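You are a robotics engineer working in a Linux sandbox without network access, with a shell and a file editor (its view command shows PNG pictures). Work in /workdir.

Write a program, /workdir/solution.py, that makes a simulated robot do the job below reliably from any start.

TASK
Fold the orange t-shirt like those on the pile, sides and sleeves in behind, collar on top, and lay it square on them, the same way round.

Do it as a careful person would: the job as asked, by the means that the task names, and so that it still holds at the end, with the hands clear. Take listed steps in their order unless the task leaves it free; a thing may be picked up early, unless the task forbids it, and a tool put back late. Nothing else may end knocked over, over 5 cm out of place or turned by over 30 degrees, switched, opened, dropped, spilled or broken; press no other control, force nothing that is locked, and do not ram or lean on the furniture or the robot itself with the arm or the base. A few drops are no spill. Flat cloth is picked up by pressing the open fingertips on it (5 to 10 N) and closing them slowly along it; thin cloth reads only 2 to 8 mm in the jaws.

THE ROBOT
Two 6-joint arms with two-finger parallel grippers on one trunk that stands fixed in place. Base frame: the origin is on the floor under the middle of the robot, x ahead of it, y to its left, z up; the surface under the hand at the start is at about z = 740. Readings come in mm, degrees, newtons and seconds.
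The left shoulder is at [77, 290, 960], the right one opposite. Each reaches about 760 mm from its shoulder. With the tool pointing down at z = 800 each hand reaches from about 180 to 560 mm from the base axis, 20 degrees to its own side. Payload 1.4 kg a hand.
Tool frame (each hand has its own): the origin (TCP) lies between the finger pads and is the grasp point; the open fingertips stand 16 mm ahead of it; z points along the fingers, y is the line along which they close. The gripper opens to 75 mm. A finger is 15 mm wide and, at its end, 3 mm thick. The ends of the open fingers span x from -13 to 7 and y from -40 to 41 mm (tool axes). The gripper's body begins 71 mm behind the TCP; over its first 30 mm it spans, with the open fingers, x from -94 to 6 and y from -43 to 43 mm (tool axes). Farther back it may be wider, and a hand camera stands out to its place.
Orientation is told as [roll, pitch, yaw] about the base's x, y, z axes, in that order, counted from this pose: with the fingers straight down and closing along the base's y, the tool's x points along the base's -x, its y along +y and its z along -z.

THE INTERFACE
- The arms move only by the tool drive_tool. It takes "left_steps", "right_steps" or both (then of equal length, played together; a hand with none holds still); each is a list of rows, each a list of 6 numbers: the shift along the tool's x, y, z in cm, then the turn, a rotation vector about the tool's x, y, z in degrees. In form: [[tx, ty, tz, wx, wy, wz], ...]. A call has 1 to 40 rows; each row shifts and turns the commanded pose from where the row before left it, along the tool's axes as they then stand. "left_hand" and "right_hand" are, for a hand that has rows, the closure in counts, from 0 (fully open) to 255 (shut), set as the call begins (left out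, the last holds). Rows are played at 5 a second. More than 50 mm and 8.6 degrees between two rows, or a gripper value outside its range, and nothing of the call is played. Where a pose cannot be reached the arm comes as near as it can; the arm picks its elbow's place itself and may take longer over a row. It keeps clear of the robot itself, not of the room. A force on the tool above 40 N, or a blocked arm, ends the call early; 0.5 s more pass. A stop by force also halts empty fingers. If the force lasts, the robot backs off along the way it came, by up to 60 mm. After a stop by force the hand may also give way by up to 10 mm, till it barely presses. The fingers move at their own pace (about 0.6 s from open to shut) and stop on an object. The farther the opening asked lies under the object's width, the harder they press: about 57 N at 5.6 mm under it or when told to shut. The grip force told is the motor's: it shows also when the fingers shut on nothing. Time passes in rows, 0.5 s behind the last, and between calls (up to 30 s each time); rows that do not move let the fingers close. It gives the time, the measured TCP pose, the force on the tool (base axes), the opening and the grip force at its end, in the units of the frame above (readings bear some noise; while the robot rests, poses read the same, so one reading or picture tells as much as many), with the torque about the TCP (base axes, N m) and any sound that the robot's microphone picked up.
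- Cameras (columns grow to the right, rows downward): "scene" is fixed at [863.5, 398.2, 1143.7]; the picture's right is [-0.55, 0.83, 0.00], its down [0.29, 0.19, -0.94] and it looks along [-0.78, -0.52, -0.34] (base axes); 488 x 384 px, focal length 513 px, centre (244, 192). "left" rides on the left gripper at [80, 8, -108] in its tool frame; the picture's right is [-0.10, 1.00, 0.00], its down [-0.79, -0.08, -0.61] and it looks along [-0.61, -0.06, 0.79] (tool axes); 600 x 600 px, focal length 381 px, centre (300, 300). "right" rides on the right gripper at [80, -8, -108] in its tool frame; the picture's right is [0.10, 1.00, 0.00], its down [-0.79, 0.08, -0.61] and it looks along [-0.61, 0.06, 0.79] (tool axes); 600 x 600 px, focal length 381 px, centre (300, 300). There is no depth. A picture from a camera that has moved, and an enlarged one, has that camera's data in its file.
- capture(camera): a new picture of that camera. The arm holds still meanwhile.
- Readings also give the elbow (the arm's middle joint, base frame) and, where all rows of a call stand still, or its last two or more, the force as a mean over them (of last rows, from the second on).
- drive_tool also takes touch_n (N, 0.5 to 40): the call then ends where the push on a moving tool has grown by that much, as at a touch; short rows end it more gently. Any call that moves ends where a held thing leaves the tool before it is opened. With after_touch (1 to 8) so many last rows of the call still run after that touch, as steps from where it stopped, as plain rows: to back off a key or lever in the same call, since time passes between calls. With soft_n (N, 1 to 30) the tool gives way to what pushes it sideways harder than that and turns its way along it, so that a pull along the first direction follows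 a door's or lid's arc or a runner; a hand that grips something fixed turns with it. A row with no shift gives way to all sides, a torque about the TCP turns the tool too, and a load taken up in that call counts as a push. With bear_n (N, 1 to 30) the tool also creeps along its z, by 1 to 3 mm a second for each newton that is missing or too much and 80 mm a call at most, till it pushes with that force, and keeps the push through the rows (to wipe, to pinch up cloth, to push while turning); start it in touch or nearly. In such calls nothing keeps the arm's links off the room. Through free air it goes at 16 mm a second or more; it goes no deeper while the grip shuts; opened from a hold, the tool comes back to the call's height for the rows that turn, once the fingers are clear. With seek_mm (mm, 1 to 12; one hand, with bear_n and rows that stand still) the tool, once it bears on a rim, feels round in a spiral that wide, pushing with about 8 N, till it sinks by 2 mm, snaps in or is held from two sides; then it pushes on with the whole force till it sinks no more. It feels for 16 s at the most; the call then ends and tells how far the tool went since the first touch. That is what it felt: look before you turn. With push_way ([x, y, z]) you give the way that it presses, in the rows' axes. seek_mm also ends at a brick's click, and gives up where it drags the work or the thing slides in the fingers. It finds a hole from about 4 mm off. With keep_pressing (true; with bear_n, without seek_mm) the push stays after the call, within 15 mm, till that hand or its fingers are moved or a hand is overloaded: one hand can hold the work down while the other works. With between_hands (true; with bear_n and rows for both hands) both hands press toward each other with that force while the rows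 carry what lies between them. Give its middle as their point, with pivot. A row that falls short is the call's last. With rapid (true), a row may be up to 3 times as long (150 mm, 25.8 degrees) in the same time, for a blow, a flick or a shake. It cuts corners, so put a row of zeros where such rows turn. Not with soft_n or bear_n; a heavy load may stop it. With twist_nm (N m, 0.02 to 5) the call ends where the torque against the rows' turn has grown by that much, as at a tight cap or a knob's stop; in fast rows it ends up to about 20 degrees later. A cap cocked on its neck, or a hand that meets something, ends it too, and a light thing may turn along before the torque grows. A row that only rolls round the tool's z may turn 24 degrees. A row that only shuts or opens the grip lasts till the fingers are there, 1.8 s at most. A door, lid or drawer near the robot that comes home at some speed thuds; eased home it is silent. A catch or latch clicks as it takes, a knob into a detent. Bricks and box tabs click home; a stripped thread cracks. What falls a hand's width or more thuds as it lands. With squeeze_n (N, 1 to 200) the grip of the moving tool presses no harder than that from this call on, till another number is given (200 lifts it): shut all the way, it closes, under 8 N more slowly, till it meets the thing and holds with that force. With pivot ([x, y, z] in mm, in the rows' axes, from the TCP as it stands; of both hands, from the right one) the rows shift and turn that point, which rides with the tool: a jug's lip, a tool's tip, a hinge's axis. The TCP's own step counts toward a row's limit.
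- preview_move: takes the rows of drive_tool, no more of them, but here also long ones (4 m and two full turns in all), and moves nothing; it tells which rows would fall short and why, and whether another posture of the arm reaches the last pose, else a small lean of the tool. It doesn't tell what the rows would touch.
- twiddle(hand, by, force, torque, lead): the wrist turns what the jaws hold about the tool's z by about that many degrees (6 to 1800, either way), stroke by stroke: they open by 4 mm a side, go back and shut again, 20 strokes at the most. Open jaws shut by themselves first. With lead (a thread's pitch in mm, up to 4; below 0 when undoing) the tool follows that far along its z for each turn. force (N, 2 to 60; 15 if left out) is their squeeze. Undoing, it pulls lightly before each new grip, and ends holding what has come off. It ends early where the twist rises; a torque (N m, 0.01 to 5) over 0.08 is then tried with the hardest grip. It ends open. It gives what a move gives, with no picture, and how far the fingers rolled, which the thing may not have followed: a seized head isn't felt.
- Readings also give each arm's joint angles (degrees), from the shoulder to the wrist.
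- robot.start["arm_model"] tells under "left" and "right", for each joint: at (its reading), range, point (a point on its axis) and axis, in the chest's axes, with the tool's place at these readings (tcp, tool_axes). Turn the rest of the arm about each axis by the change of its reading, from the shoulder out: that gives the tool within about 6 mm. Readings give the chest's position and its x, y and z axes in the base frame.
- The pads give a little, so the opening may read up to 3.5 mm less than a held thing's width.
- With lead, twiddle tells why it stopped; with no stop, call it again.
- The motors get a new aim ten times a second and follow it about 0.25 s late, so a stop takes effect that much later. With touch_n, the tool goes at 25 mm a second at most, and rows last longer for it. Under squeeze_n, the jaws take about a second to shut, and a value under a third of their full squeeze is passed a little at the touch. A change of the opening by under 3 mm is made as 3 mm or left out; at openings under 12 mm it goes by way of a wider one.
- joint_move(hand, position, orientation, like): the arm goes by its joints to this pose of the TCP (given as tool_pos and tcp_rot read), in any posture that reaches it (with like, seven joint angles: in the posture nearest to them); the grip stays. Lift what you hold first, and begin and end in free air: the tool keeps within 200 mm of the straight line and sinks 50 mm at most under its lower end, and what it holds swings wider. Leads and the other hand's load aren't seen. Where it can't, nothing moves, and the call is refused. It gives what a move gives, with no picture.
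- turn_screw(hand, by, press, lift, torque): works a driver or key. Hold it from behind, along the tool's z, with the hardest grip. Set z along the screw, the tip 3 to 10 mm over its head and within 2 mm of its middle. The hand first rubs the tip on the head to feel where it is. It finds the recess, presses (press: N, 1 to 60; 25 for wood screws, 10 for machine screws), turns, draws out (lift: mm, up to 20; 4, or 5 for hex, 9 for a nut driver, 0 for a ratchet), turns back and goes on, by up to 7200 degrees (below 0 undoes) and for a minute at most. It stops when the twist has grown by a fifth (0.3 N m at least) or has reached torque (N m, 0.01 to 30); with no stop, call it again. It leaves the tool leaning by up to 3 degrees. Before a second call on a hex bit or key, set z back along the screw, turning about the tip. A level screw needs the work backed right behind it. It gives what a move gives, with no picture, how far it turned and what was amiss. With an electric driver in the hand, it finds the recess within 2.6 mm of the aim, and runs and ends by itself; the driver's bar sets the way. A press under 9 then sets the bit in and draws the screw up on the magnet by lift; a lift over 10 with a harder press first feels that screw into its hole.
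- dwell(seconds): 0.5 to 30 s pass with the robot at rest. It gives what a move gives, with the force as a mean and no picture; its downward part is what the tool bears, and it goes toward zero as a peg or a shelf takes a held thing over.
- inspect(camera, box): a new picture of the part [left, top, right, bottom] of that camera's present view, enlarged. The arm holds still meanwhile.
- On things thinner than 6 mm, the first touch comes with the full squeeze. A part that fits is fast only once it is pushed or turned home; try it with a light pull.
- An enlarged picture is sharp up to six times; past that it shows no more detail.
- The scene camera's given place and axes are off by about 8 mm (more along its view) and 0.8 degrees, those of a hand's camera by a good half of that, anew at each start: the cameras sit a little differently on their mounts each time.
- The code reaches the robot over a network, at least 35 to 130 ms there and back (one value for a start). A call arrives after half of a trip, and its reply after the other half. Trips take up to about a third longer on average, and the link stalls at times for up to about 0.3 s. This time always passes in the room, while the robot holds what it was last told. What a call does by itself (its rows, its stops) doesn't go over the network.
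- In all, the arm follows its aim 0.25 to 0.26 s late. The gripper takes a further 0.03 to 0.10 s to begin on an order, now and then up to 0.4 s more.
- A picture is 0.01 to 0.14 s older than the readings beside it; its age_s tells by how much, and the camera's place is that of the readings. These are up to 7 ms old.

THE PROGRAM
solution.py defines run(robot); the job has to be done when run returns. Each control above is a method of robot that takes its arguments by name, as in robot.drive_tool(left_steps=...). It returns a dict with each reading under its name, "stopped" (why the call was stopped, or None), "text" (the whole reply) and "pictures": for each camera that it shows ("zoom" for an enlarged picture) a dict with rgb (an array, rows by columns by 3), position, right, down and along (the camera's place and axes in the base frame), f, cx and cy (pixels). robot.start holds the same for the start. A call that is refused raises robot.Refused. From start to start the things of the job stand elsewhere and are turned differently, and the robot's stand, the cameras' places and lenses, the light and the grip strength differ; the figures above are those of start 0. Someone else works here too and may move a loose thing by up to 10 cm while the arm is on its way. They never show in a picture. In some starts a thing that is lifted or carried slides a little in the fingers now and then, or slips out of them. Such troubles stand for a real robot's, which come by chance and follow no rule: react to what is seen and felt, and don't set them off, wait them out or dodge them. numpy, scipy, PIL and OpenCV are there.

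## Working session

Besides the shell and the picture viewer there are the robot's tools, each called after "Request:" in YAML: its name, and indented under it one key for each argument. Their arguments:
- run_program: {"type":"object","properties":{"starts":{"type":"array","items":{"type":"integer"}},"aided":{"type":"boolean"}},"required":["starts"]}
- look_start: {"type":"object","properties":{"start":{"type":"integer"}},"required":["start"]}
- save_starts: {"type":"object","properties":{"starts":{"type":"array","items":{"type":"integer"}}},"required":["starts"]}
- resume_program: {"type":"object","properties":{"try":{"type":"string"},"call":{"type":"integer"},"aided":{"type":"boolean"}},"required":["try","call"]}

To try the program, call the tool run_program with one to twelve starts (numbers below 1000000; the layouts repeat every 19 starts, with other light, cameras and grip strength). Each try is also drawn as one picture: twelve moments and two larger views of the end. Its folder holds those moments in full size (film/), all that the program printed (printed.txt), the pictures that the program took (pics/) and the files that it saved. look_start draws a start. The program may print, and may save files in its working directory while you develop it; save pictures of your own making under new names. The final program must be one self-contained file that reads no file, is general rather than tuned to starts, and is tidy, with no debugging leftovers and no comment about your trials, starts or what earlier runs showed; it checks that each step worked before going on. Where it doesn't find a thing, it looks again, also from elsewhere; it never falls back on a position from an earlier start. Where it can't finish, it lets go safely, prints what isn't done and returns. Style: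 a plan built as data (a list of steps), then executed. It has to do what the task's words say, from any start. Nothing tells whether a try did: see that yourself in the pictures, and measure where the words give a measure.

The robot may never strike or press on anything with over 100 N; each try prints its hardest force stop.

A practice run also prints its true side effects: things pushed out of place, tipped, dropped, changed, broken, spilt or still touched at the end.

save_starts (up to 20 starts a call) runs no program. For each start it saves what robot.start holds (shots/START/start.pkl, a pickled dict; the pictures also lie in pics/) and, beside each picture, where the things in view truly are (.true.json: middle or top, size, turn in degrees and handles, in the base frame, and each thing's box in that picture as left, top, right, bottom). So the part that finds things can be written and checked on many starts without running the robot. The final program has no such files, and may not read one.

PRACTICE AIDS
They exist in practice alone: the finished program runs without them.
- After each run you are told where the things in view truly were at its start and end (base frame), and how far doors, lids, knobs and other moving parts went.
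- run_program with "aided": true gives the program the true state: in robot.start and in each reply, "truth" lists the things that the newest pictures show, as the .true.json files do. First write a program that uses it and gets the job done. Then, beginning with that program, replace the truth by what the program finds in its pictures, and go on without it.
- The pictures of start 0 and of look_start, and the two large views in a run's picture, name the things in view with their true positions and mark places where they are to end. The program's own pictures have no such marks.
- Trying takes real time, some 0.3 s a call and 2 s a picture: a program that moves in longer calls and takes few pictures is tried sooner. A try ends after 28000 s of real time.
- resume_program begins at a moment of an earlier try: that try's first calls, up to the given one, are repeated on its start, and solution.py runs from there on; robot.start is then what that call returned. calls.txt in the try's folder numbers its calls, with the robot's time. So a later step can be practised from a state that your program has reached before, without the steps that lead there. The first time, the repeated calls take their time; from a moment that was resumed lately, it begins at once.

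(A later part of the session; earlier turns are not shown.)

```bash
cd /workdir; wc -l src/*.py; cat src/job.py
```

```text
  283 src/cal.py
  281 src/carry.py
  574 src/job.py
  182 src/kin.py
  111 src/look.py
   34 src/plan.py
  254 src/rig.py
  232 src/shirt.py
 1951 total
# ---------------------------------------------------------------- the folds, as ways for the hands

HELD_EDGE, HANGING_HEIGHT = 406.0, 465.0
FOLD_ENDS = np.array([43.0, 400.0])
WORK_HEADINGS = np.r_[16, 24, 32:99:6]


def moved(places, shift=0.0, stretch=0.0):
    apart = unit(places["left"] - places["right"]) if stretch else 0.0
    return {hand: place + shift + SIDE[hand] * apart * stretch / 2 for hand, place in places.items()}


def side_fold_way(places, inward, z, sizes=(1.0, 1.0)):
    """Lifts the fold line till the side hangs free, and brings it back so that the side goes under."""
    sizes, stations = dict(zip(places, sizes)), [station(places, z, 3)]
    for shift, height, stretch, care in ((40, 100, 28, 0.3), (150, 188, 42, 0.1), (145, 170, 44, 0.1), (70, 92, 46, 0.3), (-4, 13, 46, 2)):
        spots = reachable(moved({hand: places[hand] + inward * shift * sizes[hand] for hand in HANDS}, 0, stretch), z + max(height, 32))
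        far = {hand: distance(hand, spots[hand]) > reach_at(z) + 6 for hand in HANDS}
        stations.append(station(spots, {hand: z + max(height * sizes[hand], 32 * far[hand]) for hand in HANDS}, care))
    return stations


def carried_fold_way(places, inward, new_places, new_inward, z):
    """The same fold, but the whole shirt is lifted by its line and laid out anew in another place."""
    sag = norm(new_places["left"] - new_places["right"]) - norm(places["left"] - places["right"])
    stops = [(moved(places, 0, sag - 10), inward, 90, 365)] + [
        (new_places, new_inward, shift, height) for shift, height in ((365, 365), (358, 322), (280, 228))]
    hanging = [station(reachable(moved(spots, towards * shift, 46), z + height), z + height, 0.05)
               for spots, towards, shift, height in stops]
    return side_fold_way(places, inward, z)[:2] + hanging + side_fold_way(new_places, new_inward, z)[3:]


def spreading_way(frame, width, z):
    """Sets the lower end of the hanging shirt down and draws it out, so that the held edge ends at the frame's hem."""
    line = frame.angle + (90 if frame.up[0] > 0 else -90)
    return [station(reachable(abreast(frame.place([down, 0]), line, width), z + height), z + height, care) for down, height, care in
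            ((-50, HANGING_HEIGHT, 0.1), (-45, 415, 0.1), (200, 205, 0.1), (340, 78, 0.3), (HELD_EDGE, 22, 1))]


def half_fold_way(places, z):
    """Lifts the strip by its middle till both halves hang; the growing tilt of the fingers keeps the sleeves in."""
    return [station(moved(places, 0, stretch), z + height, care, tilt)
            for height, stretch, care, tilt in ((0, 0, 6, 44), (110, 6, 2, 58), (265, 10, 2, 74))]


def laying_way(width, pile):
    """Sets the hanging collar down at the pile's collar and lays the rest toward its other end."""
    slant = 0.02 * np.sign(pile.middle[1])        # the hand that reaches across draws the cloth its way
    return [station(abreast(pile.frame.place([down, pile.box[1].mean() + slant * down]), pile.frame.angle + 90, width),
                    pile.top + height, care, tilt) for down, height, care, tilt in
            ((11, 268, 1, 76), (11, 246, 1, 76), (7, 220, 1, 76), (92, 140, 1, 70), (167, 64, 1, 52), (204, 26, 2.5, 44))]


def laying_margin(pile, shifts=0.0):
    """How far within the reach of both hands the pile stands, or would stand after those shifts."""
    margins = []
    for hand in HANDS:
        first, last = (pile.frame.place([down, 50 * SIDE[hand]]) + shifts for down in (10, 207))
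        margins += [790 - distance(hand, first), 700 - distance(hand, last), trunk_distance(at_height(last, 860.0)) - 80]
    return np.min(margins, 0)


def work_area(table, pile):
    """The middle of what both hands reach, a little to the side where the table is and the pile is not."""
    spots = np.array([[450.0, 130.0], [450.0, -130.0]])
    return spots[(10 * np.minimum(table.inside(spots), 100) + pile.gap(spots)).argmax()]


def handy_place(pile, table, taken=(), room=20.0, excess=0.0):
    """The pile, shifted as little as it takes for both hands to reach it (but for an excess) and to leave room at the places taken."""
    shifts = grid(np.arange(-600, 601, 5), np.arange(-600, 601, 5))
    margin = laying_margin(pile, shifts) + excess
    lacks = [35 - margin, 0.1 * (70 - margin)] + [room - pile.gap(place - shifts) for place in taken]
    lacks += [lack for corner in pile.corners(0)[:4, :2] for lack in (
        -2 * table.inside(corner + shifts), 0.1 * (45 - table.inside(corner + shifts)),
        np.minimum(*(distance(hand, corner + shifts) for hand in HANDS)) - 735 - excess)]
    return pile.shifted(shifts[(20 * np.maximum(lacks, 0).sum(0) + norm(shifts)).argmin()])


def place_aside(pile, table):
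    """The pile, shifted if it stands where the shirt is to be spread."""
    middle = work_area(table, pile)
    return pile if pile.gap(middle) > 85 else handy_place(pile, table, [middle], 280, 70)


def reach_at(z):
    return np.interp(z, [762, 770, 790, 810, 850, 900, 1000, 1100, 1250], [662, 690, 700, 728, 760, 776, 776, 762, 705])


def reachable(places, z):
    """The places, moved (together, if that will do) till the hands reach them at that height, clear of the trunk."""
    shifts = grid(np.arange(-240, 241, 6), np.arange(-240, 241, 6))

    def least_shift(spots):
        lacks = [lack for hand, spot in spots.items() for lack in (
            distance(hand, spot + shifts) - reach_at(z), 180 - distance(hand, spot + shifts),
            50 - trunk_distance(at_height(spot + shifts, 860.0)))]
        return shifts[(8 * np.maximum(lacks, 0).sum(0) + norm(shifts)).argmin()]

    return {hand: place + least_shift({hand: place}) for hand, place in moved(places, least_shift(places)).items()}


def best_frames(angles, margins_of):
    """For each heading the cost and the frame in which a list of margins (mm) is met best; the cheapest first."""
    middles, found = grid(np.arange(260, 600, 10), np.arange(-350, 450, 10)), []
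    for angle in angles:
        margins = margins_of(lambda *own: middles + Frame((0, 0), angle, MIDDLE).place(own), angle)
        cost = sum(np.exp(np.minimum(-margin / 14, 30)) for margin in margins)
        found.append((cost.min(), Frame(middles[cost.argmin()], angle, MIDDLE)))
    return sorted(found, key=lambda one: one[0])


def fold_hands(angle):
    """The hands that take a fold line's collar end and hem end, for a shirt with that heading."""
    return HANDS if way(angle)[1] > 0 else HANDS[::-1]


def first_side(angle):
    return 1 if way(angle)[1] > 0 else -1


def fold_places(frame, line, hands):
    """Where those hands take the ends of a fold line, and the direction from it to the shirt's middle."""
    return dict(zip(hands, frame.place(line))), -np.sign(line[0][1]) * frame.left


def find_work_place(table, pile):
    """The frame in which the shirt is best folded: on the table, off the pile and with all folds in reach."""
    pile = place_aside(pile, table)
    later = pile if laying_margin(pile) > 0 else handy_place(pile, table)

    def gap(places):
        return np.minimum(pile.gap(places), later.gap(places))

    def margins_of(at, angle):
        (upper, lower), first = fold_hands(angle), first_side(angle)
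        yield from (pinch_margin(upper, at(45, -76 * first), angle), pinch_margin(lower, at(400, -76 * first), angle),
                    pinch_margin(upper, at(20, 76 * first), angle), at(425, 76 * first)[:, 0] - 212,
                    table.inside(at(400, -76 * first)) - 25, 3 * (table.inside(at(100, 85 * first)) - 14),
                    pile.gap(at(212, 0)) - 190, gap(at(212, 0)) - 130, gap(at(424, 0)) - 20, 150 - np.abs(at(212, 0)[:, 1]),
                    50 - abs(angle), 60 - abs(wrap(angle - pile.frame.angle)))
        for side, hand in zip((1, -1), HANDS):
            yield from (pinch_margin(hand, at(220, 55 * side), angle + 90), table.inside(at(424, 90 * side)) + 22,
                        table.inside(at(20, 90 * side)) + 12, table.inside(at(424, BODY_SIDE * side)) + 70,
                        pile.gap(at(424, 130 * side)), gap(at(424, 90 * side)) - 25, gap(at(15, 90 * side)) - 25,
                        pile.gap(at(280, 130 * side)), pile.gap(at(150, 200 * side)))

    checked = []
    for cost, frame in best_frames(np.r_[WORK_HEADINGS, -WORK_HEADINGS], margins_of):
        side, z = -first_side(frame.angle), pile.bottom
        ways = (side_fold_way(*fold_places(frame, [[45, 76 * side], [400, 76 * side]], fold_hands(frame.angle)), z),
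                half_fold_way({hand: frame.place([220, 55 * SIDE[hand]]) for hand in HANDS}, z))
        try:
            checked.append((cost + sum(Carry(stations, pile.floor).cost for stations in ways) / 3, frame))
        except Trouble:
            continue
        if len(checked) == 4:
            break
    if not checked:
        raise Trouble("there is no place where both hands could fold the shirt")
    return min(checked, key=lambda one: one[0])[1]


def spreading_places(table, pile, width, toward, slant):
    """Frames in which to lay the shirt out, toward the robot or away, with its loose end slanting to a side (or 0)."""
    def margins_of(at, angle):
        for hand in HANDS:
            side = SIDE[hand] if toward else -SIDE[hand]
            first, last = at(-45, side * width / 2), at(HELD_EDGE, side * width / 2)
            yield from (reach_at(pile.bottom + 430) + 10 - distance(hand, first), distance(hand, first) - 170, first[:, 0] - 180,
                        reach_at(pile.bottom + 22) - distance(hand, last), distance(hand, last) - 200, last[:, 0] - 225,
                        pile.gap(last) - 35, pile.gap(at(212, 205 * side)), pile.gap(at(60, 205 * side)),
                        pile.gap(at(212 + 90 * side, 0)) - 100, table.inside(last) + 10, table.inside(at(20, 90 * side)),
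                        pinch_margin(hand, at(30, 130 * side)), 355 * way(angle)[1] * slant - 100 * abs(slant))

    return [frame for _, frame in best_frames(np.arange(-30, 31, 5) + (0 if toward else 180), margins_of)[:5]]


# ---------------------------------------------------------------- the job

class Unseen(Trouble):
    """The shirt is in none of the shots."""


class Job:
    def __init__(self, robot):
        self.rig = Rig(robot)
        self.table = self.pile = self.pile_as_found = self.work_place = self.shirt = self.strip = self.top_print = None
        self.folded, self.trailing, self.edges_held = [], None, []
        self.on_pile = self.laid = False
        self.first_folds = self.lays = self.slides = 0
        self.lay_shift = np.zeros(2)

    @property
    def z(self):
        return self.rig.table_z

    # ---- looking

    def survey(self):
        """Looks the table over, calibrates the hands on it and finds the pile and the shirt."""
        rig, shots = self.rig, []
        if not rig.calibration.shots:
            shots += [rig.shot_of(hand, rig.robot.start["pictures"][hand]) for hand in HANDS]
        rig.travel(dict.fromkeys(HANDS, OVERLOOK), FULL_OPENING)
        shots += [rig.shoot(hand) for hand in HANDS]
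        for ahead, aside in ((430, 280), (200, 600), (750, 200)):
            for side in (1, -1):
                shots += look_at(rig, around((ahead, aside * side), 380))
            rig.calibration.refine()
            table, view = Table(shots, self.z), TopView(shots, TABLE_CHART, self.z + 35)
            patches = [Cloth(view, mask) for mask in patches_of(view, table)[:3]]
            for patch in sorted(patches, key=lambda cloth: -cloth.print_score):
                try:
                    self.pile, self.table = Pile(rig, patch.middle, table), table
                except Trouble:
                    continue
                self.work_place = find_work_place(self.table, self.pile)
                return
        raise Trouble("the pile is not to be seen")

    def find_shirt(self):
        """Looks for the shirt on the table; where it is not there, it lies on the pile and is taken off again."""
        if not self.on_pile:
            with contextlib.suppress(Unseen):
                return self.look(self.work_place.place(MIDDLE), 300)
        self.on_pile = False
        self.fetch(self.pile.frame.place(grid([120, 185], [-45, 0, 45])), self.pile.top + 12)

    def shirt_in(self, shots, chart):
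        view = TopView(shots, chart, self.z + 6 + 4 * len(self.folded), self.pile.corners(9))
        masks = [mask for mask in patches_of(view, self.table) if cv2.erode(mask.astype(np.uint8), disc(26 / chart.step)).any()]
        if not masks:
            raise Unseen("the shirt is not to be seen")
        return Cloth(view, masks[0], self.folded)

    def look(self, centre, radius):
        """Finds the shirt about that place, with more shots for as long as a part of its rim is out of sight."""
        shots, wanted, self.shirt = [], around(centre, radius), None
        for elsewhere in ((430, 300), (430, -300), (650, 0), None):
            shots += look_at(self.rig, wanted)
            self.pile.follow(shots[-2:])
            try:
                rough = self.shirt_in(shots, TABLE_CHART)
            except Unseen:
                if elsewhere is None:
                    raise
                wanted = around(elsewhere, 380)
                continue
            self.shirt = self.shirt_in(shots, chart_around(rough.middle, 400))
            unseen = self.shirt.unseen_rim()
            unseen = unseen[(self.table.inside(unseen) > 12) & (self.pile.gap(unseen) > 45)]
            if len(unseen) < 3:
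                return
            wanted = np.vstack([around(spot, 70)[::5] for spot in unseen[::len(unseen) // 6 + 1]])

    # ---- spreading the shirt out

    def in_the_open(self, places, margin):
        return (self.table.inside(places) > margin) & (self.pile.gap(places) > margin + 21)

    def line_is_flat(self, side):
        """Whether the shirt has its full length that far from its middle, as far as the table shows it."""
        collar, hem = self.shirt.ends(side)
        hem_shows = self.in_the_open(self.shirt.frame.place([np.nan_to_num(hem), side]), 6)
        return bool(abs(collar - np.interp(abs(side), *OUTLINE[:5].T[::-1])) < 20
                    and abs(hem - SHIRT_LENGTH - 4) < (24 if hem_shows else 45))

    def band_is_flat(self):
        """Whether the middle band of the shirt, which will show in the end, lies flat with its front up."""
        return bool(self.shirt and self.shirt.frame and all(map(self.line_is_flat, (-56, 0, 56)))
                    and np.all(np.abs(self.shirt.print_offset) < [25, 20]))

    def side_is_spread(self, side, least=120):
        shows = {down: self.in_the_open(self.shirt.frame.place([down, 130 * side]), 0) for down in (80, 150, 250, 370)}
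        return all(self.shirt.edge(side, down) > (least if shown else least - 22) for down, shown in shows.items())
< truncated lines 287-300 >
...rt.step ** 2, [60000, 100000], [38, 0])
        return np.maximum(self.pile.floor(places), self.z + np.minimum(shirt.chart.read(shirt.depth, places), height))

    def free_rim(self):
        """Places just inside the shirt's rim where the fingers can press on the table."""
        points = self.shirt.inset(18)
        points = points[self.in_the_open(points, 14)]
        if not len(points):
            raise Trouble("no part of the shirt lies free on the table")
        return points

    def corner_pairs(self, leading=None, width=150, line=None, limit=np.inf):
        """Places for the hands, the best first: the two corners that lead in a direction, or else the cloth's two ends.

        They lie at least that width apart; with a line, the left hand's place lies that far along it from the other.
        To lead beyond the limit is of no account.
        """
        points = self.free_rim()
        lines = points[:, None] - points
        merit = norm(lines)
        fits = (np.outer(*(pinch_margin(hand, points) > 0 for hand in HANDS)) & (lines[..., 1] > -0.35 * norm(lines))
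                & ((norm(lines) if line is None else lines @ line) > width))
        if leading is not None:
            lead = np.minimum(points @ leading, limit)
            merit = lead[:, None] + lead + (0.8 if line is None else 1.3) * np.abs(lines @ across(leading))
            fits &= merit > merit.max(initial=-np.inf) - 120
        for _ in range(6):
            if fits.any():
                pair = points[list(np.unravel_index(np.where(fits, merit + 0.05 * lines[..., 1], -np.inf).argmax(), fits.shape))]
                fits &= ~np.outer(*(norm(points - place) < 25 for place in pair))
                yield dict(zip(HANDS, pair))

    def holds(self):
        """Edges of the shirt with places for the hands, the best first: its sides (1 and -1) and its hem (0) take turns."""
        frame, first = self.shirt.frame, first_side(self.work_place.angle)
        if frame:
            easier, used = 1 if frame.left[1] > 0 else -1, self.edges_held[-2:] or self.folded[:1]
            for edge in sorted((first * easier, -first * easier, 0), key=lambda one: (one in used[-1:], one in used)):
                pairs = (self.corner_pairs(edge * frame.left, 220, first * frame.up, edge * frame.left @ frame.origin + 128)
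                         if edge else self.corner_pairs(-frame.up))
                yield from ((edge, places) for places in pairs)
        if self.trailing is not None:
            for leading in (self.trailing, across(self.trailing), -across(self.trailing)):
                yield from ((None, places) for places in self.corner_pairs(leading, width=240))
        yield from ((None, places) for places in self.corner_pairs())

    def pull_taut(self, stop):
        """Moves the hands apart till the cloth pulls on them, and gives the width at which it just hangs straight."""
        rig = self.rig
        widths = np.arange(stop[4], 640, 35)
        carry = Carry([np.r_[stop[:4], width, stop[5:]] for width in widths], self.pile.floor, 90, HANDS, rig.held(HANDS))
        for index, width in enumerate(widths):
            if index:
                carry.go_to(rig, index)
            pull = (rig.force("right") - rig.force("left"))[:2] @ way(stop[3]) / 2
            if pull > 2.6:
                break
        return width - min(45, 9 * max(pull - 1.5, 0))

    def spread(self):
        """Takes the shirt up by two corners, lets it hang and lays it out with its print on top."""
        rig, shirt, z = self.rig, self.shirt, self.z
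        above = np.array([430.0, self.work_place.place(MIDDLE)[1] / 2])
        for edge, places in self.holds():
            hanging = abreast(above, 90, norm(places["left"] - places["right"]) - 20)
            try:
                carry = Carry([station(places, z, 1), station(places, z + 150, 0.1), station(hanging, z + HANGING_HEIGHT, 0.5)],
                              self.heap_floor, 90)
                break
            except Trouble:
                continue
        else:
            return self.fetch(self.free_rim(), z)
        self.edges_held.append(edge)
        self.folded, self.trailing = [], None
        top_faces_away = (carry.stations[0, :2] - shirt.middle) @ across(way(carry.stations[0, 3])) > 0
        carry.pick_up(rig, 38)
        carry.go_to(rig, -1)
        width = self.pull_taut(carry.stations[-1])
        frames = spreading_places(self.table, self.pile, width, top_faces_away == shirt.front_up,
                                  first_side(self.work_place.angle) * (edge == 0))
        hanging = station(abreast(above, 90, width), z + HANGING_HEIGHT)
        carry = first_carry(([hanging] + spreading_way(frame, width, z) for frame in frames), self.pile.floor, 90, HANDS, rig.held(HANDS))
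        carry.lay_down(rig, 30)
        first, last = carry.stations[[1, -1], :2]
        self.trailing = unit(first - last)
        self.look(last + 200 * self.trailing, 320)

    # ---- folding

    def sides_are_folded(self, count):
        def is_right(side):
            if side not in self.folded:
                return self.side_is_spread(side, max(138 - 3 * self.first_folds, 115))
            return all(abs(self.shirt.edge(side, down) - STRIP_SIDE) < 22 for down in range(60, 390, 40))

        return len(self.folded) == count and self.band_is_flat() and is_right(1) and is_right(-1)

    def fold_first_side(self):
        """Folds a side, with its sleeve, in behind while it takes the shirt to the work place."""
        side, half = first_side(self.work_place.angle), self.pile.size[1] / 2
        if abs(wrap(self.shirt.frame.angle - self.work_place.angle)) > 105:
            return self.spread()
        self.first_folds += 1
        self.tuck_under(side, [half - 20 + side * np.clip(self.shirt.print_offset[1], -6, 6), half - 17], self.work_place)

    def fold_second_side(self):
        side, width = -self.folded[0], self.pile.size[1]
        self.tuck_under(side, [width - less - np.mean([self.shirt.edge(-side, down) for down in downs])
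                               for less, downs in ((26, (70, 110, 150)), (26, (290, 330, 370)))])

    def tuck_under(self, side, outs, new_frame=None):
        """Folds a side under, along a line that lies that far out at the collar and at the hem."""
        hands, outs = fold_hands(self.work_place.angle), side * np.array(outs)
        ends = np.array([self.shirt.ends(out)[end] for end, out in enumerate(outs)]) + [22, -24]

        def way_from(insets):
            here = fold_places(self.shirt.frame, np.c_[ends + insets, outs], hands)
            if new_frame is None:
                return side_fold_way(*here, self.z, (1.06, 0.76))
            return carried_fold_way(*here, *fold_places(new_frame, np.c_[FOLD_ENDS + insets, outs], hands), self.z)

        try:
            if not np.all(np.abs(ends - FOLD_ENDS) < 45):
                raise Trouble("the fold line is not laid out")
            carry = first_carry(map(way_from, ((0, 0), (18, 0), (0, -18), (36, 0), (0, -36))), self.pile.floor)
        except Trouble:
            return self.spread()
        carry.pick_up(self.rig, 44)
        self.trailing, self.edges_held = None, [side] if new_frame else []
        carry.lay_down(self.rig, 20)
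        self.folded = [side] if new_frame else [-side, side]
        self.look((new_frame or self.shirt.frame).place(MIDDLE), 290)

    def half_fold_carry(self):
        shirt, pile = self.shirt, self.pile
        down = shirt.ends(0)[0] - OUTLINE[0, 0] + pile.size[0] + 2

        def way_from(inset):
            places = {hand: shirt.frame.place([down, SIDE[hand] * (shirt.edge(SIDE[hand], down) - inset)]) for hand in HANDS}
            lift = half_fold_way(places, self.z)
            return lift + laying_way(lift[-1][4], pile.shifted(self.lay_shift @ pile.frame.axes))

        return first_carry(map(way_from, (36, 30, 24, 19)), pile.floor, easy=32)

    def fold_and_lay(self):
        """Lifts the strip by its middle, so that the lower half goes behind, and lays it on the pile."""
        rig = self.rig
        self.follow_pile()
        try:
            carry = self.half_fold_carry()
        except Trouble:
            return self.slide_pile_nearer() if laying_margin(self.pile) < 25 else self.spread()
        carry.pick_up(rig, 68, ALL_LAYERS)
        if min(map(rig.width, HANDS)) < ALL_LAYERS:
            raise Trouble("the hands have not got all layers of the shirt")
        self.folded, self.strip, self.shirt = [], self.shirt, None
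        carry.go_to(rig, 2, 140)
        carry.go_to(rig, 4, 140)
        carry.trim(rig)
        carry.lay_down(rig, sweep=-32 * self.pile.frame.up)
        self.on_pile, self.first_folds, self.lays = True, 0, self.lays + 1
        self.inspect()

    def faults(self):
        """How far the chest of the shirt on the pile is off its place, and its faults, each as a share of what may pass."""
        pile = self.pile
        shots = [shot for side in (-55, 55) for shot in look_at(self.rig, around(pile.middle + side * pile.frame.left, 135))]
        height, self.top_print = locate_print(shots, pile.middle, pile.top + 30)
        if self.top_print is None:
            return np.zeros(2), [np.inf]
        frame = self.strip.frame.carried(self.strip.print_frame, self.top_print)
        view = TopView(shots, chart_around(pile.middle, 260), pile.top + 18)
        rim = rim_of(patches_of(view, self.table)[0], view.chart)[0]
        collar, chest = pile.frame.own(frame.place([OUTLINE[0], PRINT_MIDDLE])) - [OUTLINE[0], PRINT_MIDDLE - [3, 0]]
        smoothness = max(sight.score for sight in sightings(shots, pile.middle, height))
        return chest, np.abs([(height - pile.top - 27) / 15, wrap(frame.angle - pile.frame.angle) / 7, collar[1] / 17,
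                              *chest / 15, pile.gap(rim).max() / 17, (PRINT_SMOOTH / smoothness) ** 3])

    def inspect(self, allowance=0.0):
        """Judges the shirt on the pile, more mildly the more work it has taken, and corrects the aim for another time."""
        offset, faults = self.faults()
        self.laid = max(faults) < 0.9 + 0.1 * self.lays + 0.02 * self.slides + allowance
        self.lay_shift -= np.clip(offset / 2, -7, 7) * (max(faults) < 2)

    # ---- a pile that is in the way or out of reach

    def follow_pile(self, shift=(0.0, 0.0)):
        """Finds the pile again by the print on its top, after about that shift."""
        pile = self.pile
        for share, radius in ((1, 190), (0.4, 190), (0, 260)):
            likely = pile.shifted(share * np.array(shift))
            height, top_print = locate_print(look_at(self.rig, around(likely.middle, radius)),
                                             likely.frame.place(PRINT_MIDDLE), pile.top + 35 * self.on_pile)
            if top_print:
                break
        else:
            raise Trouble("the pile is not to be seen")
        if self.on_pile:
            pile.frame, self.top_print = pile.frame.carried(self.top_print or top_print, top_print), top_print
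        else:
            pile.frame, pile.top = top_print, height

    def slide_pile(self, goal, angle):
        """Gives the pile a push toward a goal and heading; where no hand gets behind it, it is drawn along by its top."""
        self.pile_as_found = self.pile_as_found or self.pile.shifted(0.0)
        self.slides += 1
        shift = (0.0, 0.0)
        try:
            shift = push(self.rig, self.pile, goal, angle)
        except OutOfReach:
            if self.on_pile:
                raise
            shift = drag(self.rig, self.pile, goal)
        finally:
            self.follow_pile(shift)

    def parking_place(self):
        return place_aside(self.pile_as_found or self.pile, self.table)

    def has_free_table(self):
        return self.shirt is not None and norm(self.pile.middle - self.parking_place().middle) < 12 + 3 * self.slides

    def slide_pile_aside(self):
        self.slide_pile(self.parking_place().middle, self.parking_place().frame.angle)

    def pile_is_in_reach(self):
        return self.sides_are_folded(2) and laying_margin(self.pile) > (15 if self.pile_as_found else 0)

    def slide_pile_nearer(self):
        self.slide_pile(handy_place(self.pile, self.table, self.shirt.rim[::8]).middle, self.shirt.frame.angle)

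    def pile_is_in_place(self):
        return not self.pile_as_found or norm(self.pile.middle - self.pile_as_found.middle) < 22

    def slide_pile_back(self):
        self.slide_pile(self.pile_as_found.middle, self.pile_as_found.frame.angle)
        if self.laid and self.pile_is_in_place():
            self.inspect(0.4)

    # ---- after trouble

    def fetch(self, points, z):
        """Takes the shirt by one of these points with one hand, where both cannot get at it."""
        merits = {hand: np.minimum(pinch_margin(hand, points), 40) * 5 + norm(points - points.mean(0)) for hand in HANDS}
        hand = max(HANDS, key=lambda one: merits[one].max())
        place = points[merits[hand].argmax()]
        Carry([station({hand: place}, z + height) for height in (0, 60)], self.pile.floor, 0, (hand,)).pick_up(self.rig, 40)
        self.draw_out(hand)

    def draw_out(self, hand):
        """Lays what one hand holds out in a line across the work place."""
        rig, middle = self.rig, self.work_place.place(MIDDLE)
        place, onward = pose_of(hand, rig.joints(hand))[0], way(62 * SIDE[hand])
        stops = [(place[:2], place[2] - self.z + 10), (place[:2], 380), (middle - 230 * onward, 500),
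                 (middle - 230 * onward, 440), (middle, 220), (middle + 240 * onward, 30)]
        self.folded, self.trailing, self.edges_held = [], None, []
        Carry([station(reachable({hand: spot}, self.z + height), self.z + height) for spot, height in stops],
              self.pile.floor, 0, (hand,), rig.held((hand,))).lay_down(rig, 36)
        self.look(middle, 340)

    def let_go(self, hands=HANDS):
        rig = self.rig
        rig.set_fingers(hands, 36)
        rig.follow({hand: shifted_if_possible(hand, rig.joints(hand)[None], 50 * UP) for hand in hands})

    def recover(self):
        """Puts down whatever the hands still hold, and looks again."""
        rig = self.rig
        holding = [hand for hand in HANDS[::-1] if holds_cloth(rig, hand) and rig.tip(hand)[2] > self.z + 40][:1]
        self.let_go([hand for hand in HANDS if hand not in holding])
        if holding:
            rig.travel({OTHER[holding[0]]: PARKED})
            self.draw_out(holding[0])
        elif self.work_place and not self.on_pile:
            self.look(self.work_place.place(MIDDLE), 340)

    def attempt(self, action):
        """Does a step; whatever goes wrong in it, the hands are to get free again."""
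        for next_action in (action, Job.recover, Job.recover, Job.let_go):
            try:
                return next_action(self)
            except Exception as trouble:
                print("Trouble:", trouble)
                self.shirt = None
```

```bash
cd /workdir; cat src/plan.py; cat src/carry.py
```

```text
# ---------------------------------------------------------------- the plan

Step = collections.namedtuple("Step", "aim action is_done tries")

PLAN = [
    Step("find the pile", Job.survey, lambda job: job.work_place is not None, 3),
    Step("find the shirt", Job.find_shirt, lambda job: job.shirt is not None, 12),
    Step("slide the pile aside, if it is in the way", Job.slide_pile_aside, Job.has_free_table, 40),
    Step("spread the shirt out, print up", Job.spread, Job.is_spread, 36),
    Step("fold one side and its sleeve in behind", Job.fold_first_side, lambda job: job.sides_are_folded(1), 14),
    Step("fold the other side and its sleeve in behind", Job.fold_second_side, lambda job: job.sides_are_folded(2), 11),
    Step("slide the pile nearer, if both hands cannot reach it", Job.slide_pile_nearer, Job.pile_is_in_reach, 40),
    Step("fold the shirt in half and lay it square on the pile", Job.fold_and_lay, lambda job: job.laid, 8),
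    Step("leave the pile where it stood", Job.slide_pile_back, lambda job: job.laid and job.pile_is_in_place(), 20),
]
TIDYING = [Step("leave the pile where it stood", Job.slide_pile_back, Job.pile_is_in_place, 10)]


def execute(plan, job):
    """Always goes on from the last step whose result is there to be seen; gives the steps that are left undone."""
    tries = collections.Counter()
    while True:
        left = list(itertools.takewhile(lambda step: not step.is_done(job), plan[::-1]))[::-1]
        if not left or any(tries[step] >= step.tries for step in left):
            return left
        tries[left[0]] += 1
        job.attempt(left[0].action)


def run(robot):
    job = Job(robot)
    left = execute(PLAN, job)[:-1] + execute(TIDYING, job)
    print("Not done: " + "; ".join(step.aim for step in left) if left else "The shirt lies folded on the pile.")
# ---------------------------------------------------------------- handling cloth

STIFFNESS = np.array([100.0, 100.0, 135.0, 50.0, 35.0, 35.0])      # of the joints, N m a radian
PINCH_FORCE = -6.5 * UP
LEAST_CLOTH, THIN_PINCH, ALL_LAYERS = 0.7, 2.45, 4.4              # what the jaws read with that in them
PARKED = np.array([-70.0, -22.0, 100.0, 78.0, 90.0, 0.0])
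HOVER = np.array([0.0, 0.0, 55.0, 0.0, 0.0, 0.0])


def shifted(hand, joints, shift):
    place, axes = pose_of(hand, joints)
    return joints_for(hand, place + shift, axes)


def shifted_if_possible(hand, track, shift):
    other = shifted(hand, track, shift)
    return np.where(slack(other)[:, None] > 1, other, track)


def pressed(hand, joints, force):
    """The joint angles to ask for, so that the soft arm presses with that force at this pose."""
    levers = (pose_of(hand, joints + np.eye(6) * 0.1)[0] - pose_of(hand, joints)[0]) / math.radians(0.1) / 1000
    return joints + np.degrees(levers @ force / STIFFNESS)


def miss_of(rig, hand):
    """What the hand lacks of the place that it was sent to."""
    return np.clip(pose_of(hand, rig.joints(hand))[0] - rig.tip(hand), -15, 15)


def holds_cloth(rig, hand):
    return LEAST_CLOTH < rig.width(hand) < 17.0


def check_hold(rig, hands):
    for hand in hands:
        if not holds_cloth(rig, hand):
            raise Trouble(f"the {hand} hand holds no cloth")


def press_and_shut(rig, goals, opening):
    """Presses the open fingertips on the cloth and shuts them along it."""
    rig.follow({hand: shifted(hand, joints, 24 * UP)[None] for hand, joints in goals.items()}, opening=opening)
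    skid = {hand: 9.0 * pose_of(hand, joints)[1][:, 2] * [1, 1, 0] for hand, joints in goals.items()}
    aims = {hand: shifted(hand, joints, miss_of(rig, hand) * [1, 1, 0.6] - skid[hand]) for hand, joints in goals.items()}
    rig.play({hand: np.array([shifted(hand, joints, 16 * UP), shifted(hand, joints, 5 * UP),
                              pressed(hand, joints, PINCH_FORCE / 2), pressed(hand, joints, PINCH_FORCE)])
              for hand, joints in aims.items()})
    rig.set_fingers(goals, 0.0)
    rig.play({hand: np.array([aims[hand], shifted(hand, joints, 10 * UP)]) for hand, joints in goals.items()})


def pinch(rig, goals, opening, enough):
    """Pinches the cloth up; a hand that gets too little of it tries again with its fingers farther apart."""
    press_and_shut(rig, goals, opening)
    for wider in (12, 24):
        again = {hand: joints for hand, joints in goals.items() if rig.width(hand) < enough}
        if again:
            rig.set_fingers(again, 24.0)
            press_and_shut(rig, again, min(opening + wider, FULL_OPENING))
    check_hold(rig, goals)


def pinch_margin(hand, places, yaw=None):
    """Roughly how far the places lie within the hand's reach for a pinch with about that yaw."""
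    twist = 0.0 if yaw is None else np.abs(wrap(yaw - outward(hand, places), 180)) - 15
    reach = np.interp(twist, [0, 30, 45, 60, 75, 90], [665, 648, 622, 592, 548, 518])
    from_trunk = trunk_distance(at_height(places, 860.0)) - 105
    return np.minimum(reach - distance(hand, places), np.minimum(from_trunk, distance(hand, places) - 200))


def station(places, heights, care=0.0, tilt=0.0):
    """A stop on the hands' way: their middle, the line between them, how much their attitude matters, and their tilt."""
    heights = heights if isinstance(heights, dict) else dict.fromkeys(places, heights)
    ends = [at_height(places[hand], heights[hand]) for hand in HANDS if hand in places]
    line = ends[0] - ends[-1]
    return np.r_[np.mean(ends, 0), heading(line), norm(line[:2]), line[2], care, tilt]


def abreast(middle, angle, width):
    return {hand: middle + SIDE[hand] * way(angle) * width / 2 for hand in HANDS}


class Carry:
    """The way of one or both hands through stations; without twist the fingers close across the line between them.

    It begins with a pinch at the first station, unless the hands hold on already at the joint angles `held`.
    """

    def __init__(self, stations, floor, twist=0.0, hands=HANDS, held=None):
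        self.stations = stations = np.array(stations)
        stations[:, 3] = np.unwrap(stations[:, 3], period=360)
        legs = np.abs(np.diff(stations, axis=0))
        self.marks = np.r_[0, np.cumsum(np.ceil((norm(legs[:, :3]) + legs[:, 4] / 2) / 90 + legs[:, 3] / 40 + 1e-6))].astype(int)
        way_points = np.column_stack([np.interp(np.arange(self.marks[-1] + 1), self.marks, column) for column in stations.T])
        half = at_height(way(way_points[:, 3]) * way_points[:, 4:5], way_points[:, 5]) / 2
        paths = {hand: np.c_[way_points[:, :3] + SIDE[hand] * half, way_points[:, [3, 6, 7]] + [twist, 0, 0]] for hand in hands}
        plans, trouble = [], None
        for lead_in, pinches in [({hand: paths[hand][:1] for hand in hands}, [])] if held else self.approaches(paths):
            try:
                tracks, cost = plan_tracks({hand: np.vstack([lead_in[hand], path[1:], path[-1] + HOVER])
                                            for hand, path in paths.items()}, floor, held)
            except Trouble as refusal:
                trouble = refusal
                continue
            plans.append((cost + 4 * len(pinches[1:]), tracks, pinches))
            if stations[0, 4] > 240:
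                break
        if not plans:
            raise trouble
        self.cost, self.tracks, self.pinches = min(plans, key=lambda plan: plan[0])
        self.marks += self.pinches[-1][0] if self.pinches else 0
        self.at = self.marks[0] if self.pinches else -1

    @staticmethod
    def approaches(paths):
        """Waypoints up to the first station, and who pinches at which: together, or in turn."""
        yield {hand: [path[0] + HOVER, path[0]] for hand, path in paths.items()}, [(1, tuple(paths))]
        for first in paths if len(paths) == 2 else ():
            second, loose = OTHER[first], np.array([1, 1, 1, 1, 0.05, 1])
            here, there = paths[first][0], paths[second][0]
            waiting = [there * loose + [0, SIDE[second] * aside, height, 0, 0, 0] for aside, height in ((150, 150), (150, 150), (50, 90))]
            yield ({first: [here + HOVER, here] + [here * loose + HOVER / 5] * 3,
                    second: waiting + [there + HOVER, there]}, [(1, (first,)), (4, (second,))])

    def pick_up(self, rig, opening, enough=THIN_PINCH):
        rig.travel({hand: self.tracks[hand][0] if hand in self.tracks else PARKED for hand in HANDS}, opening)
        done = 0
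        for index, hands in self.pinches:
            if index > done + 1:
                rig.follow({hand: track[np.r_[done + 1:index, index - (hand in hands)]] for hand, track in self.tracks.items()})
            pinch(rig, {hand: self.tracks[hand][index] for hand in hands}, opening, enough)
            done = index

    def go_to(self, rig, stop, speed=TRAVEL_SPEED):
        rig.follow({hand: track[self.at + 1:self.marks[stop] + 1] for hand, track in self.tracks.items()}, speed)
        self.at = self.marks[stop]
        check_hold(rig, self.tracks)

    def trim(self, rig):
        """Shifts the rest of the way by what the hands lack of their places, but leaves the pull on the cloth as it is.

        Cloth leaves the jaws the way that it was pinched, so it hangs off to the side to which they have turned since.
        """
        misses = {hand: miss_of(rig, hand) for hand in HANDS}
        line = unit(rig.tip("left") - rig.tip("right"))
        pull = line * ((misses["left"] - misses["right"]) @ line) / 2
        axes = {hand: pose_of(hand, track)[1] for hand, track in self.tracks.items()}
        sway = np.mean([axes[hand] @ -axes[hand][index, 2] for index, hands in self.pinches for hand in hands], 0) @ line
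        for hand, track in self.tracks.items():
            self.tracks[hand] = shifted_if_possible(hand, track, misses[hand] - SIDE[hand] * pull - np.outer(54 * sway, line))

    def lay_down(self, rig, opening=24.0, sweep=(0.0, 0.0)):
        """Goes to the end and draws the opened fingers off the cloth; a sweep tips the pinched ridge over that way."""
        self.go_to(rig, -1)
        rig.set_fingers(self.tracks, opening)
        ways = {}
        for hand, track in self.tracks.items():
            back = -pose_of(hand, track[-2])[1][:, 2]
            shifts = np.outer([10, 28, 0], back) + np.outer([0.15, 1, 1], at_height(sweep, 0))
            ways[hand] = shifted_if_possible(hand, track[[-2, -2, -1]], shifts)
        rig.follow(ways)


def first_carry(options, *arguments, easy=np.inf):
    """The first of several lists of stations that the arms can follow with ease, or else the easiest."""
    found, trouble = [], Trouble("there is no way to take hold of the shirt")
    for stations in options:
        try:
            found.append(Carry(stations, *arguments))
        except Trouble as refusal:
            trouble = refusal
        if found and found[-1].cost < easy:
            break
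    if not found:
        raise trouble
    return min(found, key=lambda carry: carry.cost + 3 * found.index(carry))


# ---------------------------------------------------------------- sliding the pile

STROKE_ATTITUDES = grid(np.arange(-180, 180, 10), [0, 10, 18, 24, 28, 32, 37, 43, 50], np.arange(-100, 101, 25))
HAND_CORNERS = np.vstack([grid([-97, 3], [-12, 12], [-87]) * share for share in (0.2, 0.4, 0.7)]       # from the fingertips
                         + [grid([-97, -47, 3], [-43, 0, 43], [-87]), grid([50, 101], [-24, 24], [-100])])
PILE_GYRATION, PACKET_HEIGHT = 150.0, 50.0
DRAG_PRESS, DRAG_PULL = 12.0, 6.0


class OutOfReach(Trouble):
    """No hand can make a stroke."""


def stroke(points, floor, cost_of):
    """The hand, and its joint angles from above through the points and up again, in the attitude that costs least."""
    found = []
    for hand in HANDS:
        axes = attitude(*(STROKE_ATTITUDES + [outward(hand, points.mean(0)), 0, 0]).T)
        places = np.repeat(np.vstack([points[0], points, points[-1]])[:, None], len(axes), 1)
        places[[0, -1]] += 70 * UP - 40 * axes[..., 2]
        joints, costs = joints_for(hand, places, axes), cost_of(axes)
        fits = np.flatnonzero(np.isfinite(costs) & (slack(joints) > 3.0).all(0))
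        found += [(costs[k] + 60 / slack(joints[:, k]).min(), hand, joints[:, k])
                  for k in fits[has_room(hand, joints[:, fits], floor).all(0)]]
    if not found:
        raise OutOfReach("no hand can slide the pile that way")
    return min(found, key=lambda one: one[0])[1:]


def drag(rig, pile, goal):
    """Presses the shut fingers on the pile, ahead of its middle and as upright as can be, and draws it along; gives the shift."""
    shift = goal - pile.middle
    spots, onward = pile.frame.place(grid(*(np.linspace(low + 36, high - 36, 15) for low, high in pile.box))), unit(shift)
    beyond = np.maximum(np.minimum(*(distance(hand, spots) for hand in HANDS)) - 656, 0)
    first = spots[(spots @ onward - 3 * np.abs((spots - pile.middle) @ across(onward)) - 6 * beyond).argmax()]
    hand, track = stroke(at_height(through([first, first + shift + 6 * onward], 8), pile.top), pile.floor,
                         lambda axes: 100 * norm(axes[:, :2, 2]))
    rig.travel({hand: track[0], OTHER[hand]: PARKED}, 0.0)
    rig.follow({hand: [shifted(hand, track[1], 20 * UP), track[1], pressed(hand, track[1], -DRAG_PRESS * UP)]}, 100)
    rig.follow({hand: [pressed(hand, joints, at_height(DRAG_PULL * onward, -DRAG_PRESS)) for joints in track[1:-1]]}, 50)
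    rig.follow({hand: [pressed(hand, track[-2], -DRAG_PRESS * UP), shifted(hand, track[-2], 20 * UP), track[-1]]})
    return shift


def pushes(pile, goal, angle):
    """Places on the pile's edges and short shifts that take it toward a goal and heading; first those that keep it near."""
    lack, found = goal - pile.middle, []
    for axis, sign, slant, longest in itertools.product((0, 1), (1, -1), (0, 20), (85, 45)):
        inward = sign * pile.frame.axes[axis]
        onward = turned(inward, np.clip(wrap(heading(lack) - heading(inward)), -slant, slant))
        shift = onward * min(lack @ onward, longest)
        turn_by = np.clip(wrap(angle - pile.frame.angle), -norm(shift) / 15, norm(shift) / 15)
        for offset in np.linspace(-1, 1, 13) * (pile.size[1 - axis] / 2 - 22) if lack @ inward > 10 else ():
            lever = offset * across(inward) - inward * pile.size[axis] / 2
            skew = turn_by - math.degrees(across(lever) @ shift / PILE_GYRATION ** 2)
            found.append((math.hypot(norm(lack - shift), 4 * skew) + 0.5 * norm(pile.middle + shift), pile.middle + lever, shift))
    return [one[1:] for one in sorted(found, key=lambda one: one[0])]


def pushing_stroke(pile, goal, angle):
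    """The best push that a hand can make so low, and leaning so far off, that it touches only the lowest shirt."""
    for first, shift in pushes(pile, goal, angle):
        def overhang(axes):
            corners = at_height(first, pile.bottom) + HAND_CORNERS @ axes.transpose(0, 2, 1)
            depth = np.minimum(-pile.gap(corners), pile.top + PACKET_HEIGHT - corners[..., 2]).max(1)
            return np.where(depth < 4, np.maximum(depth, -8), np.inf)

        back = -30 * unit(shift)
        line = np.vstack([through([first + back, first + shift], 4), first + shift + back])
        with contextlib.suppress(OutOfReach):
            return *stroke(at_height(line, pile.bottom + 5), lambda _: pile.bottom, overhang), shift
    raise OutOfReach("no hand can push the pile that way")


def feel_floor(rig, hand, joints):
    """Dips the fingertips slowly past that pose, and gives the height at which they came to bear."""
    rig.follow({hand: [shifted(hand, joints, 30 * UP)]}, 120)
    rig.follow({hand: [joints, pressed(hand, shifted(hand, joints, -4 * UP), -3 * UP)]}, 30)
    floor = rig.tip(hand)[2]
    rig.follow({hand: [shifted(hand, joints, 40 * UP)]}, 100)
    return floor


def push(rig, pile, goal, angle):
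    """Pushes the pile a part of its way to the goal, just above the table, and gives the shift."""
    hand, track, shift = pushing_stroke(pile, goal, angle)
    rig.travel({hand: track[0], OTHER[hand]: PARKED}, 0.0)
    first, floor = pose_of(hand, track[1])[0], feel_floor(rig, hand, track[1])
    if not -4 < floor - pile.bottom < 13:         # beyond the table's edge, or on a shirt that sticks out
        track[1] = shifted_if_possible(hand, track[1:2], at_height(unit(shift), 0) * (14 if floor < pile.bottom else -20))[0]
        floor = feel_floor(rig, hand, track[1])
    rise = 5 if floor < pile.bottom - 4 else max(floor + np.interp(distance(hand, first), [400, 520], [7, 3]) - first[2], 0)
    rig.follow({hand: [shifted(hand, track[1], (rise + 8) * UP)]}, 80)
    for part in track[1:4], track[4:-1]:
        rig.follow({hand: shifted(hand, part, rise * UP)}, 50)
        if rig.tip(hand)[2] > first[2] + rise + 10:
            rig.follow({hand: track[:1]})
            raise Trouble("the fingers ride up on the lowest shirt")
    rig.follow({hand: track[-1:]})
    return shift
```

```bash
cd /workdir; sed -n 283,303p src/job.py; cat dev/fake.py; cat dev/mk.sh; cat dev/ed.py; cat dev/r3.py
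```

```text
        held, first = self.edges_held[-1], first_side(self.work_place.angle)
        least = {held: 120 if held == first else 85}
        return all(self.side_is_spread(side, least.get(side, max(146 - 2 * len(self.edges_held), 120))) for side in (1, -1))

    def heap_floor(self, places):
        """How high the pile, or the shirt while it is crumpled, may reach at these places."""
        shirt = self.shirt
        height = np.interp(shirt.mask.sum() * shirt.chart.step ** 2, [60000, 100000], [38, 0])
        return np.maximum(self.pile.floor(places), self.z + np.minimum(shirt.chart.read(shirt.depth, places), height))

    def free_rim(self):
        """Places just inside the shirt's rim where the fingers can press on the table."""
        points = self.shirt.inset(18)
        points = points[self.in_the_open(points, 14)]
        if not len(points):
            raise Trouble("no part of the shirt lies free on the table")
        return points

    def corner_pairs(self, leading=None, width=150, line=None, limit=np.inf):
        """Places for the hands, the best first: the two corners that lead in a direction, or else the cloth's two ends.

# offline: work places for all layouts
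import os;os.chdir('/tmp')
exec(open('/workdir/solution.py').read());log=print
L={0:(463,-353,1,215),2:(513,-203,1,265),3:(463,-253,1,215),6:(463,-203,1,215),9:(513,-303,1,265),10:(463,-303,1,215),16:(513,-253,1,265),1:(789,-134,46,204),17:(718,-205,46,104),15:(612,113,46,259),11:(148,-577,-44,259)}
def scene_of(k):
    x,y,a,e=L[k];p=Pile.__new__(Pile);p.frame=Frame((x,y),a,(112,0));p.box=np.array([[0,225.],[-92,92]]);p.top,p.bottom=776,740
    t=Table.__new__(Table);t.depth=TABLE_CHART.places()@way(a-1)-e;return t,p
def tile(ims,C,name='a'):
    ims=list(ims);H=max(i.shape[0] for i in ims);W=max(i.shape[1] for i in ims)
    ims=[cv2.copyMakeBorder(i if i.ndim==3 else np.dstack([i]*3),0,H-i.shape[0]+2,0,W-i.shape[1]+2,cv2.BORDER_CONSTANT) for i in ims]
    while len(ims)%C: ims.append(ims[0]*0)
    cv2.imwrite(f'/workdir/pics/{name}.png',np.vstack([np.hstack(ims[i:i+C]) for i in range(0,len(ims),C)])[:,:,::-1])
def fr(f): return f'{f.place(MIDDLE).round().astype(int)}@{f.angle:.0f}'
def cost(*a):
    try: c=Carry(*a);return f'{c.cost:.0f}'+'s'*(len(c.pinches)-1)
    except Trouble as e: return f'<{e}>'
if __name__=='__main__':
  for k in L:
    t,p=scene_of(k);t0=time.time()
    try: f=find_work_place(t,p)
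    except Trouble as e: print(k,e);continue
    print(k,'work',fr(f),round(time.time()-t0,1),end=' ');H=fold_hands(f.angle)
    pl={h:f.place([220,56*SIDE[h]]) for h in HANDS};st=half_fold_way(pl,740);s1=first_side(f.angle)
    ln=lambda f,s:fold_places(f,[[45,76*s],[400,76*s]],H)
    print('x2',cost(side_fold_way(*ln(f,-s1),740),p.floor),'x3',cost(st,p.floor),cost(st+laying_way(st[-1][4],p),p.floor))
    tp=turning_place(t,p,s1);print('   turn',fr(tp))
    for tw in(0,1):
        for w,nh in((250,None),(450,None),(260,H)):
            g=spreading_places(t,p,w,tw,nh)[0];sw=[station(abreast(np.array([430,50]),90,w),1205)]+spreading_way(g,w,740)
            print('    ',['away','toward'][tw],w,fr(g),cost(sw,p.floor,90,HANDS,{h:joints_for(h,np.array([430,50+SIDE[h]*w/2,1205]),attitude(0,55)) for h in HANDS}),*(['x1']+[cost(carried_fold_way(*ln(a,s),*ln(b,s),740,248+abs(76*s)),p.floor)[:45] for a,b,s in([(g,f,s1)] if tw else [(g,tp,1.66*s1),(tp,f,s1)])] if nh else []),end='')
        print()
cd /workdir; cat src/kin.py src/cal.py src/rig.py src/look.py src/shirt.py src/carry.py src/job.py src/plan.py dev/harness.py dev/hooks.py - > solution.py
def _p(f): return '/workdir/'+(f if '.' in f else f'src/{f}.py')
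def sub(f,a,b):
    f=_p(f);s=open(f).read()
    if s.count(a)!=1: print('FAILED',f,a,s.count(a));return
    open(f,'w').write(s.replace(a,b))
def cut(f,a,b,new=''):
    f=_p(f);s=open(f).read()
    if a not in s or b and b not in s[s.index(a):]: print('FAILED cut',f,a,b);return
    i=s.index(a);j=s.index(b,i) if b else len(s);open(f,'w').write(s[:i]+new+s[j:])
CAP=5000
class _Cap(BaseException): pass
@hook(Job,'attempt')
def _(old,s,action):
    name=action.__name__ if action.__name__!='<lambda>' else 'hooked'
    if time.time()-_T0>CAP+{'fold_second_side':120,'slide_pile_nearer':300,'fold_and_lay':500,'slide_pile_back':900}.get(name,0): raise _Cap
    tag(f"  {name.replace('fold_','').ljust(6,'_')} real {time.time()-_T0:.0f}")
    old(s,getattr(Job,name))
_run=run
def run(robot):
    try: _run(robot)
    except _Cap: log('DONE capped')
```

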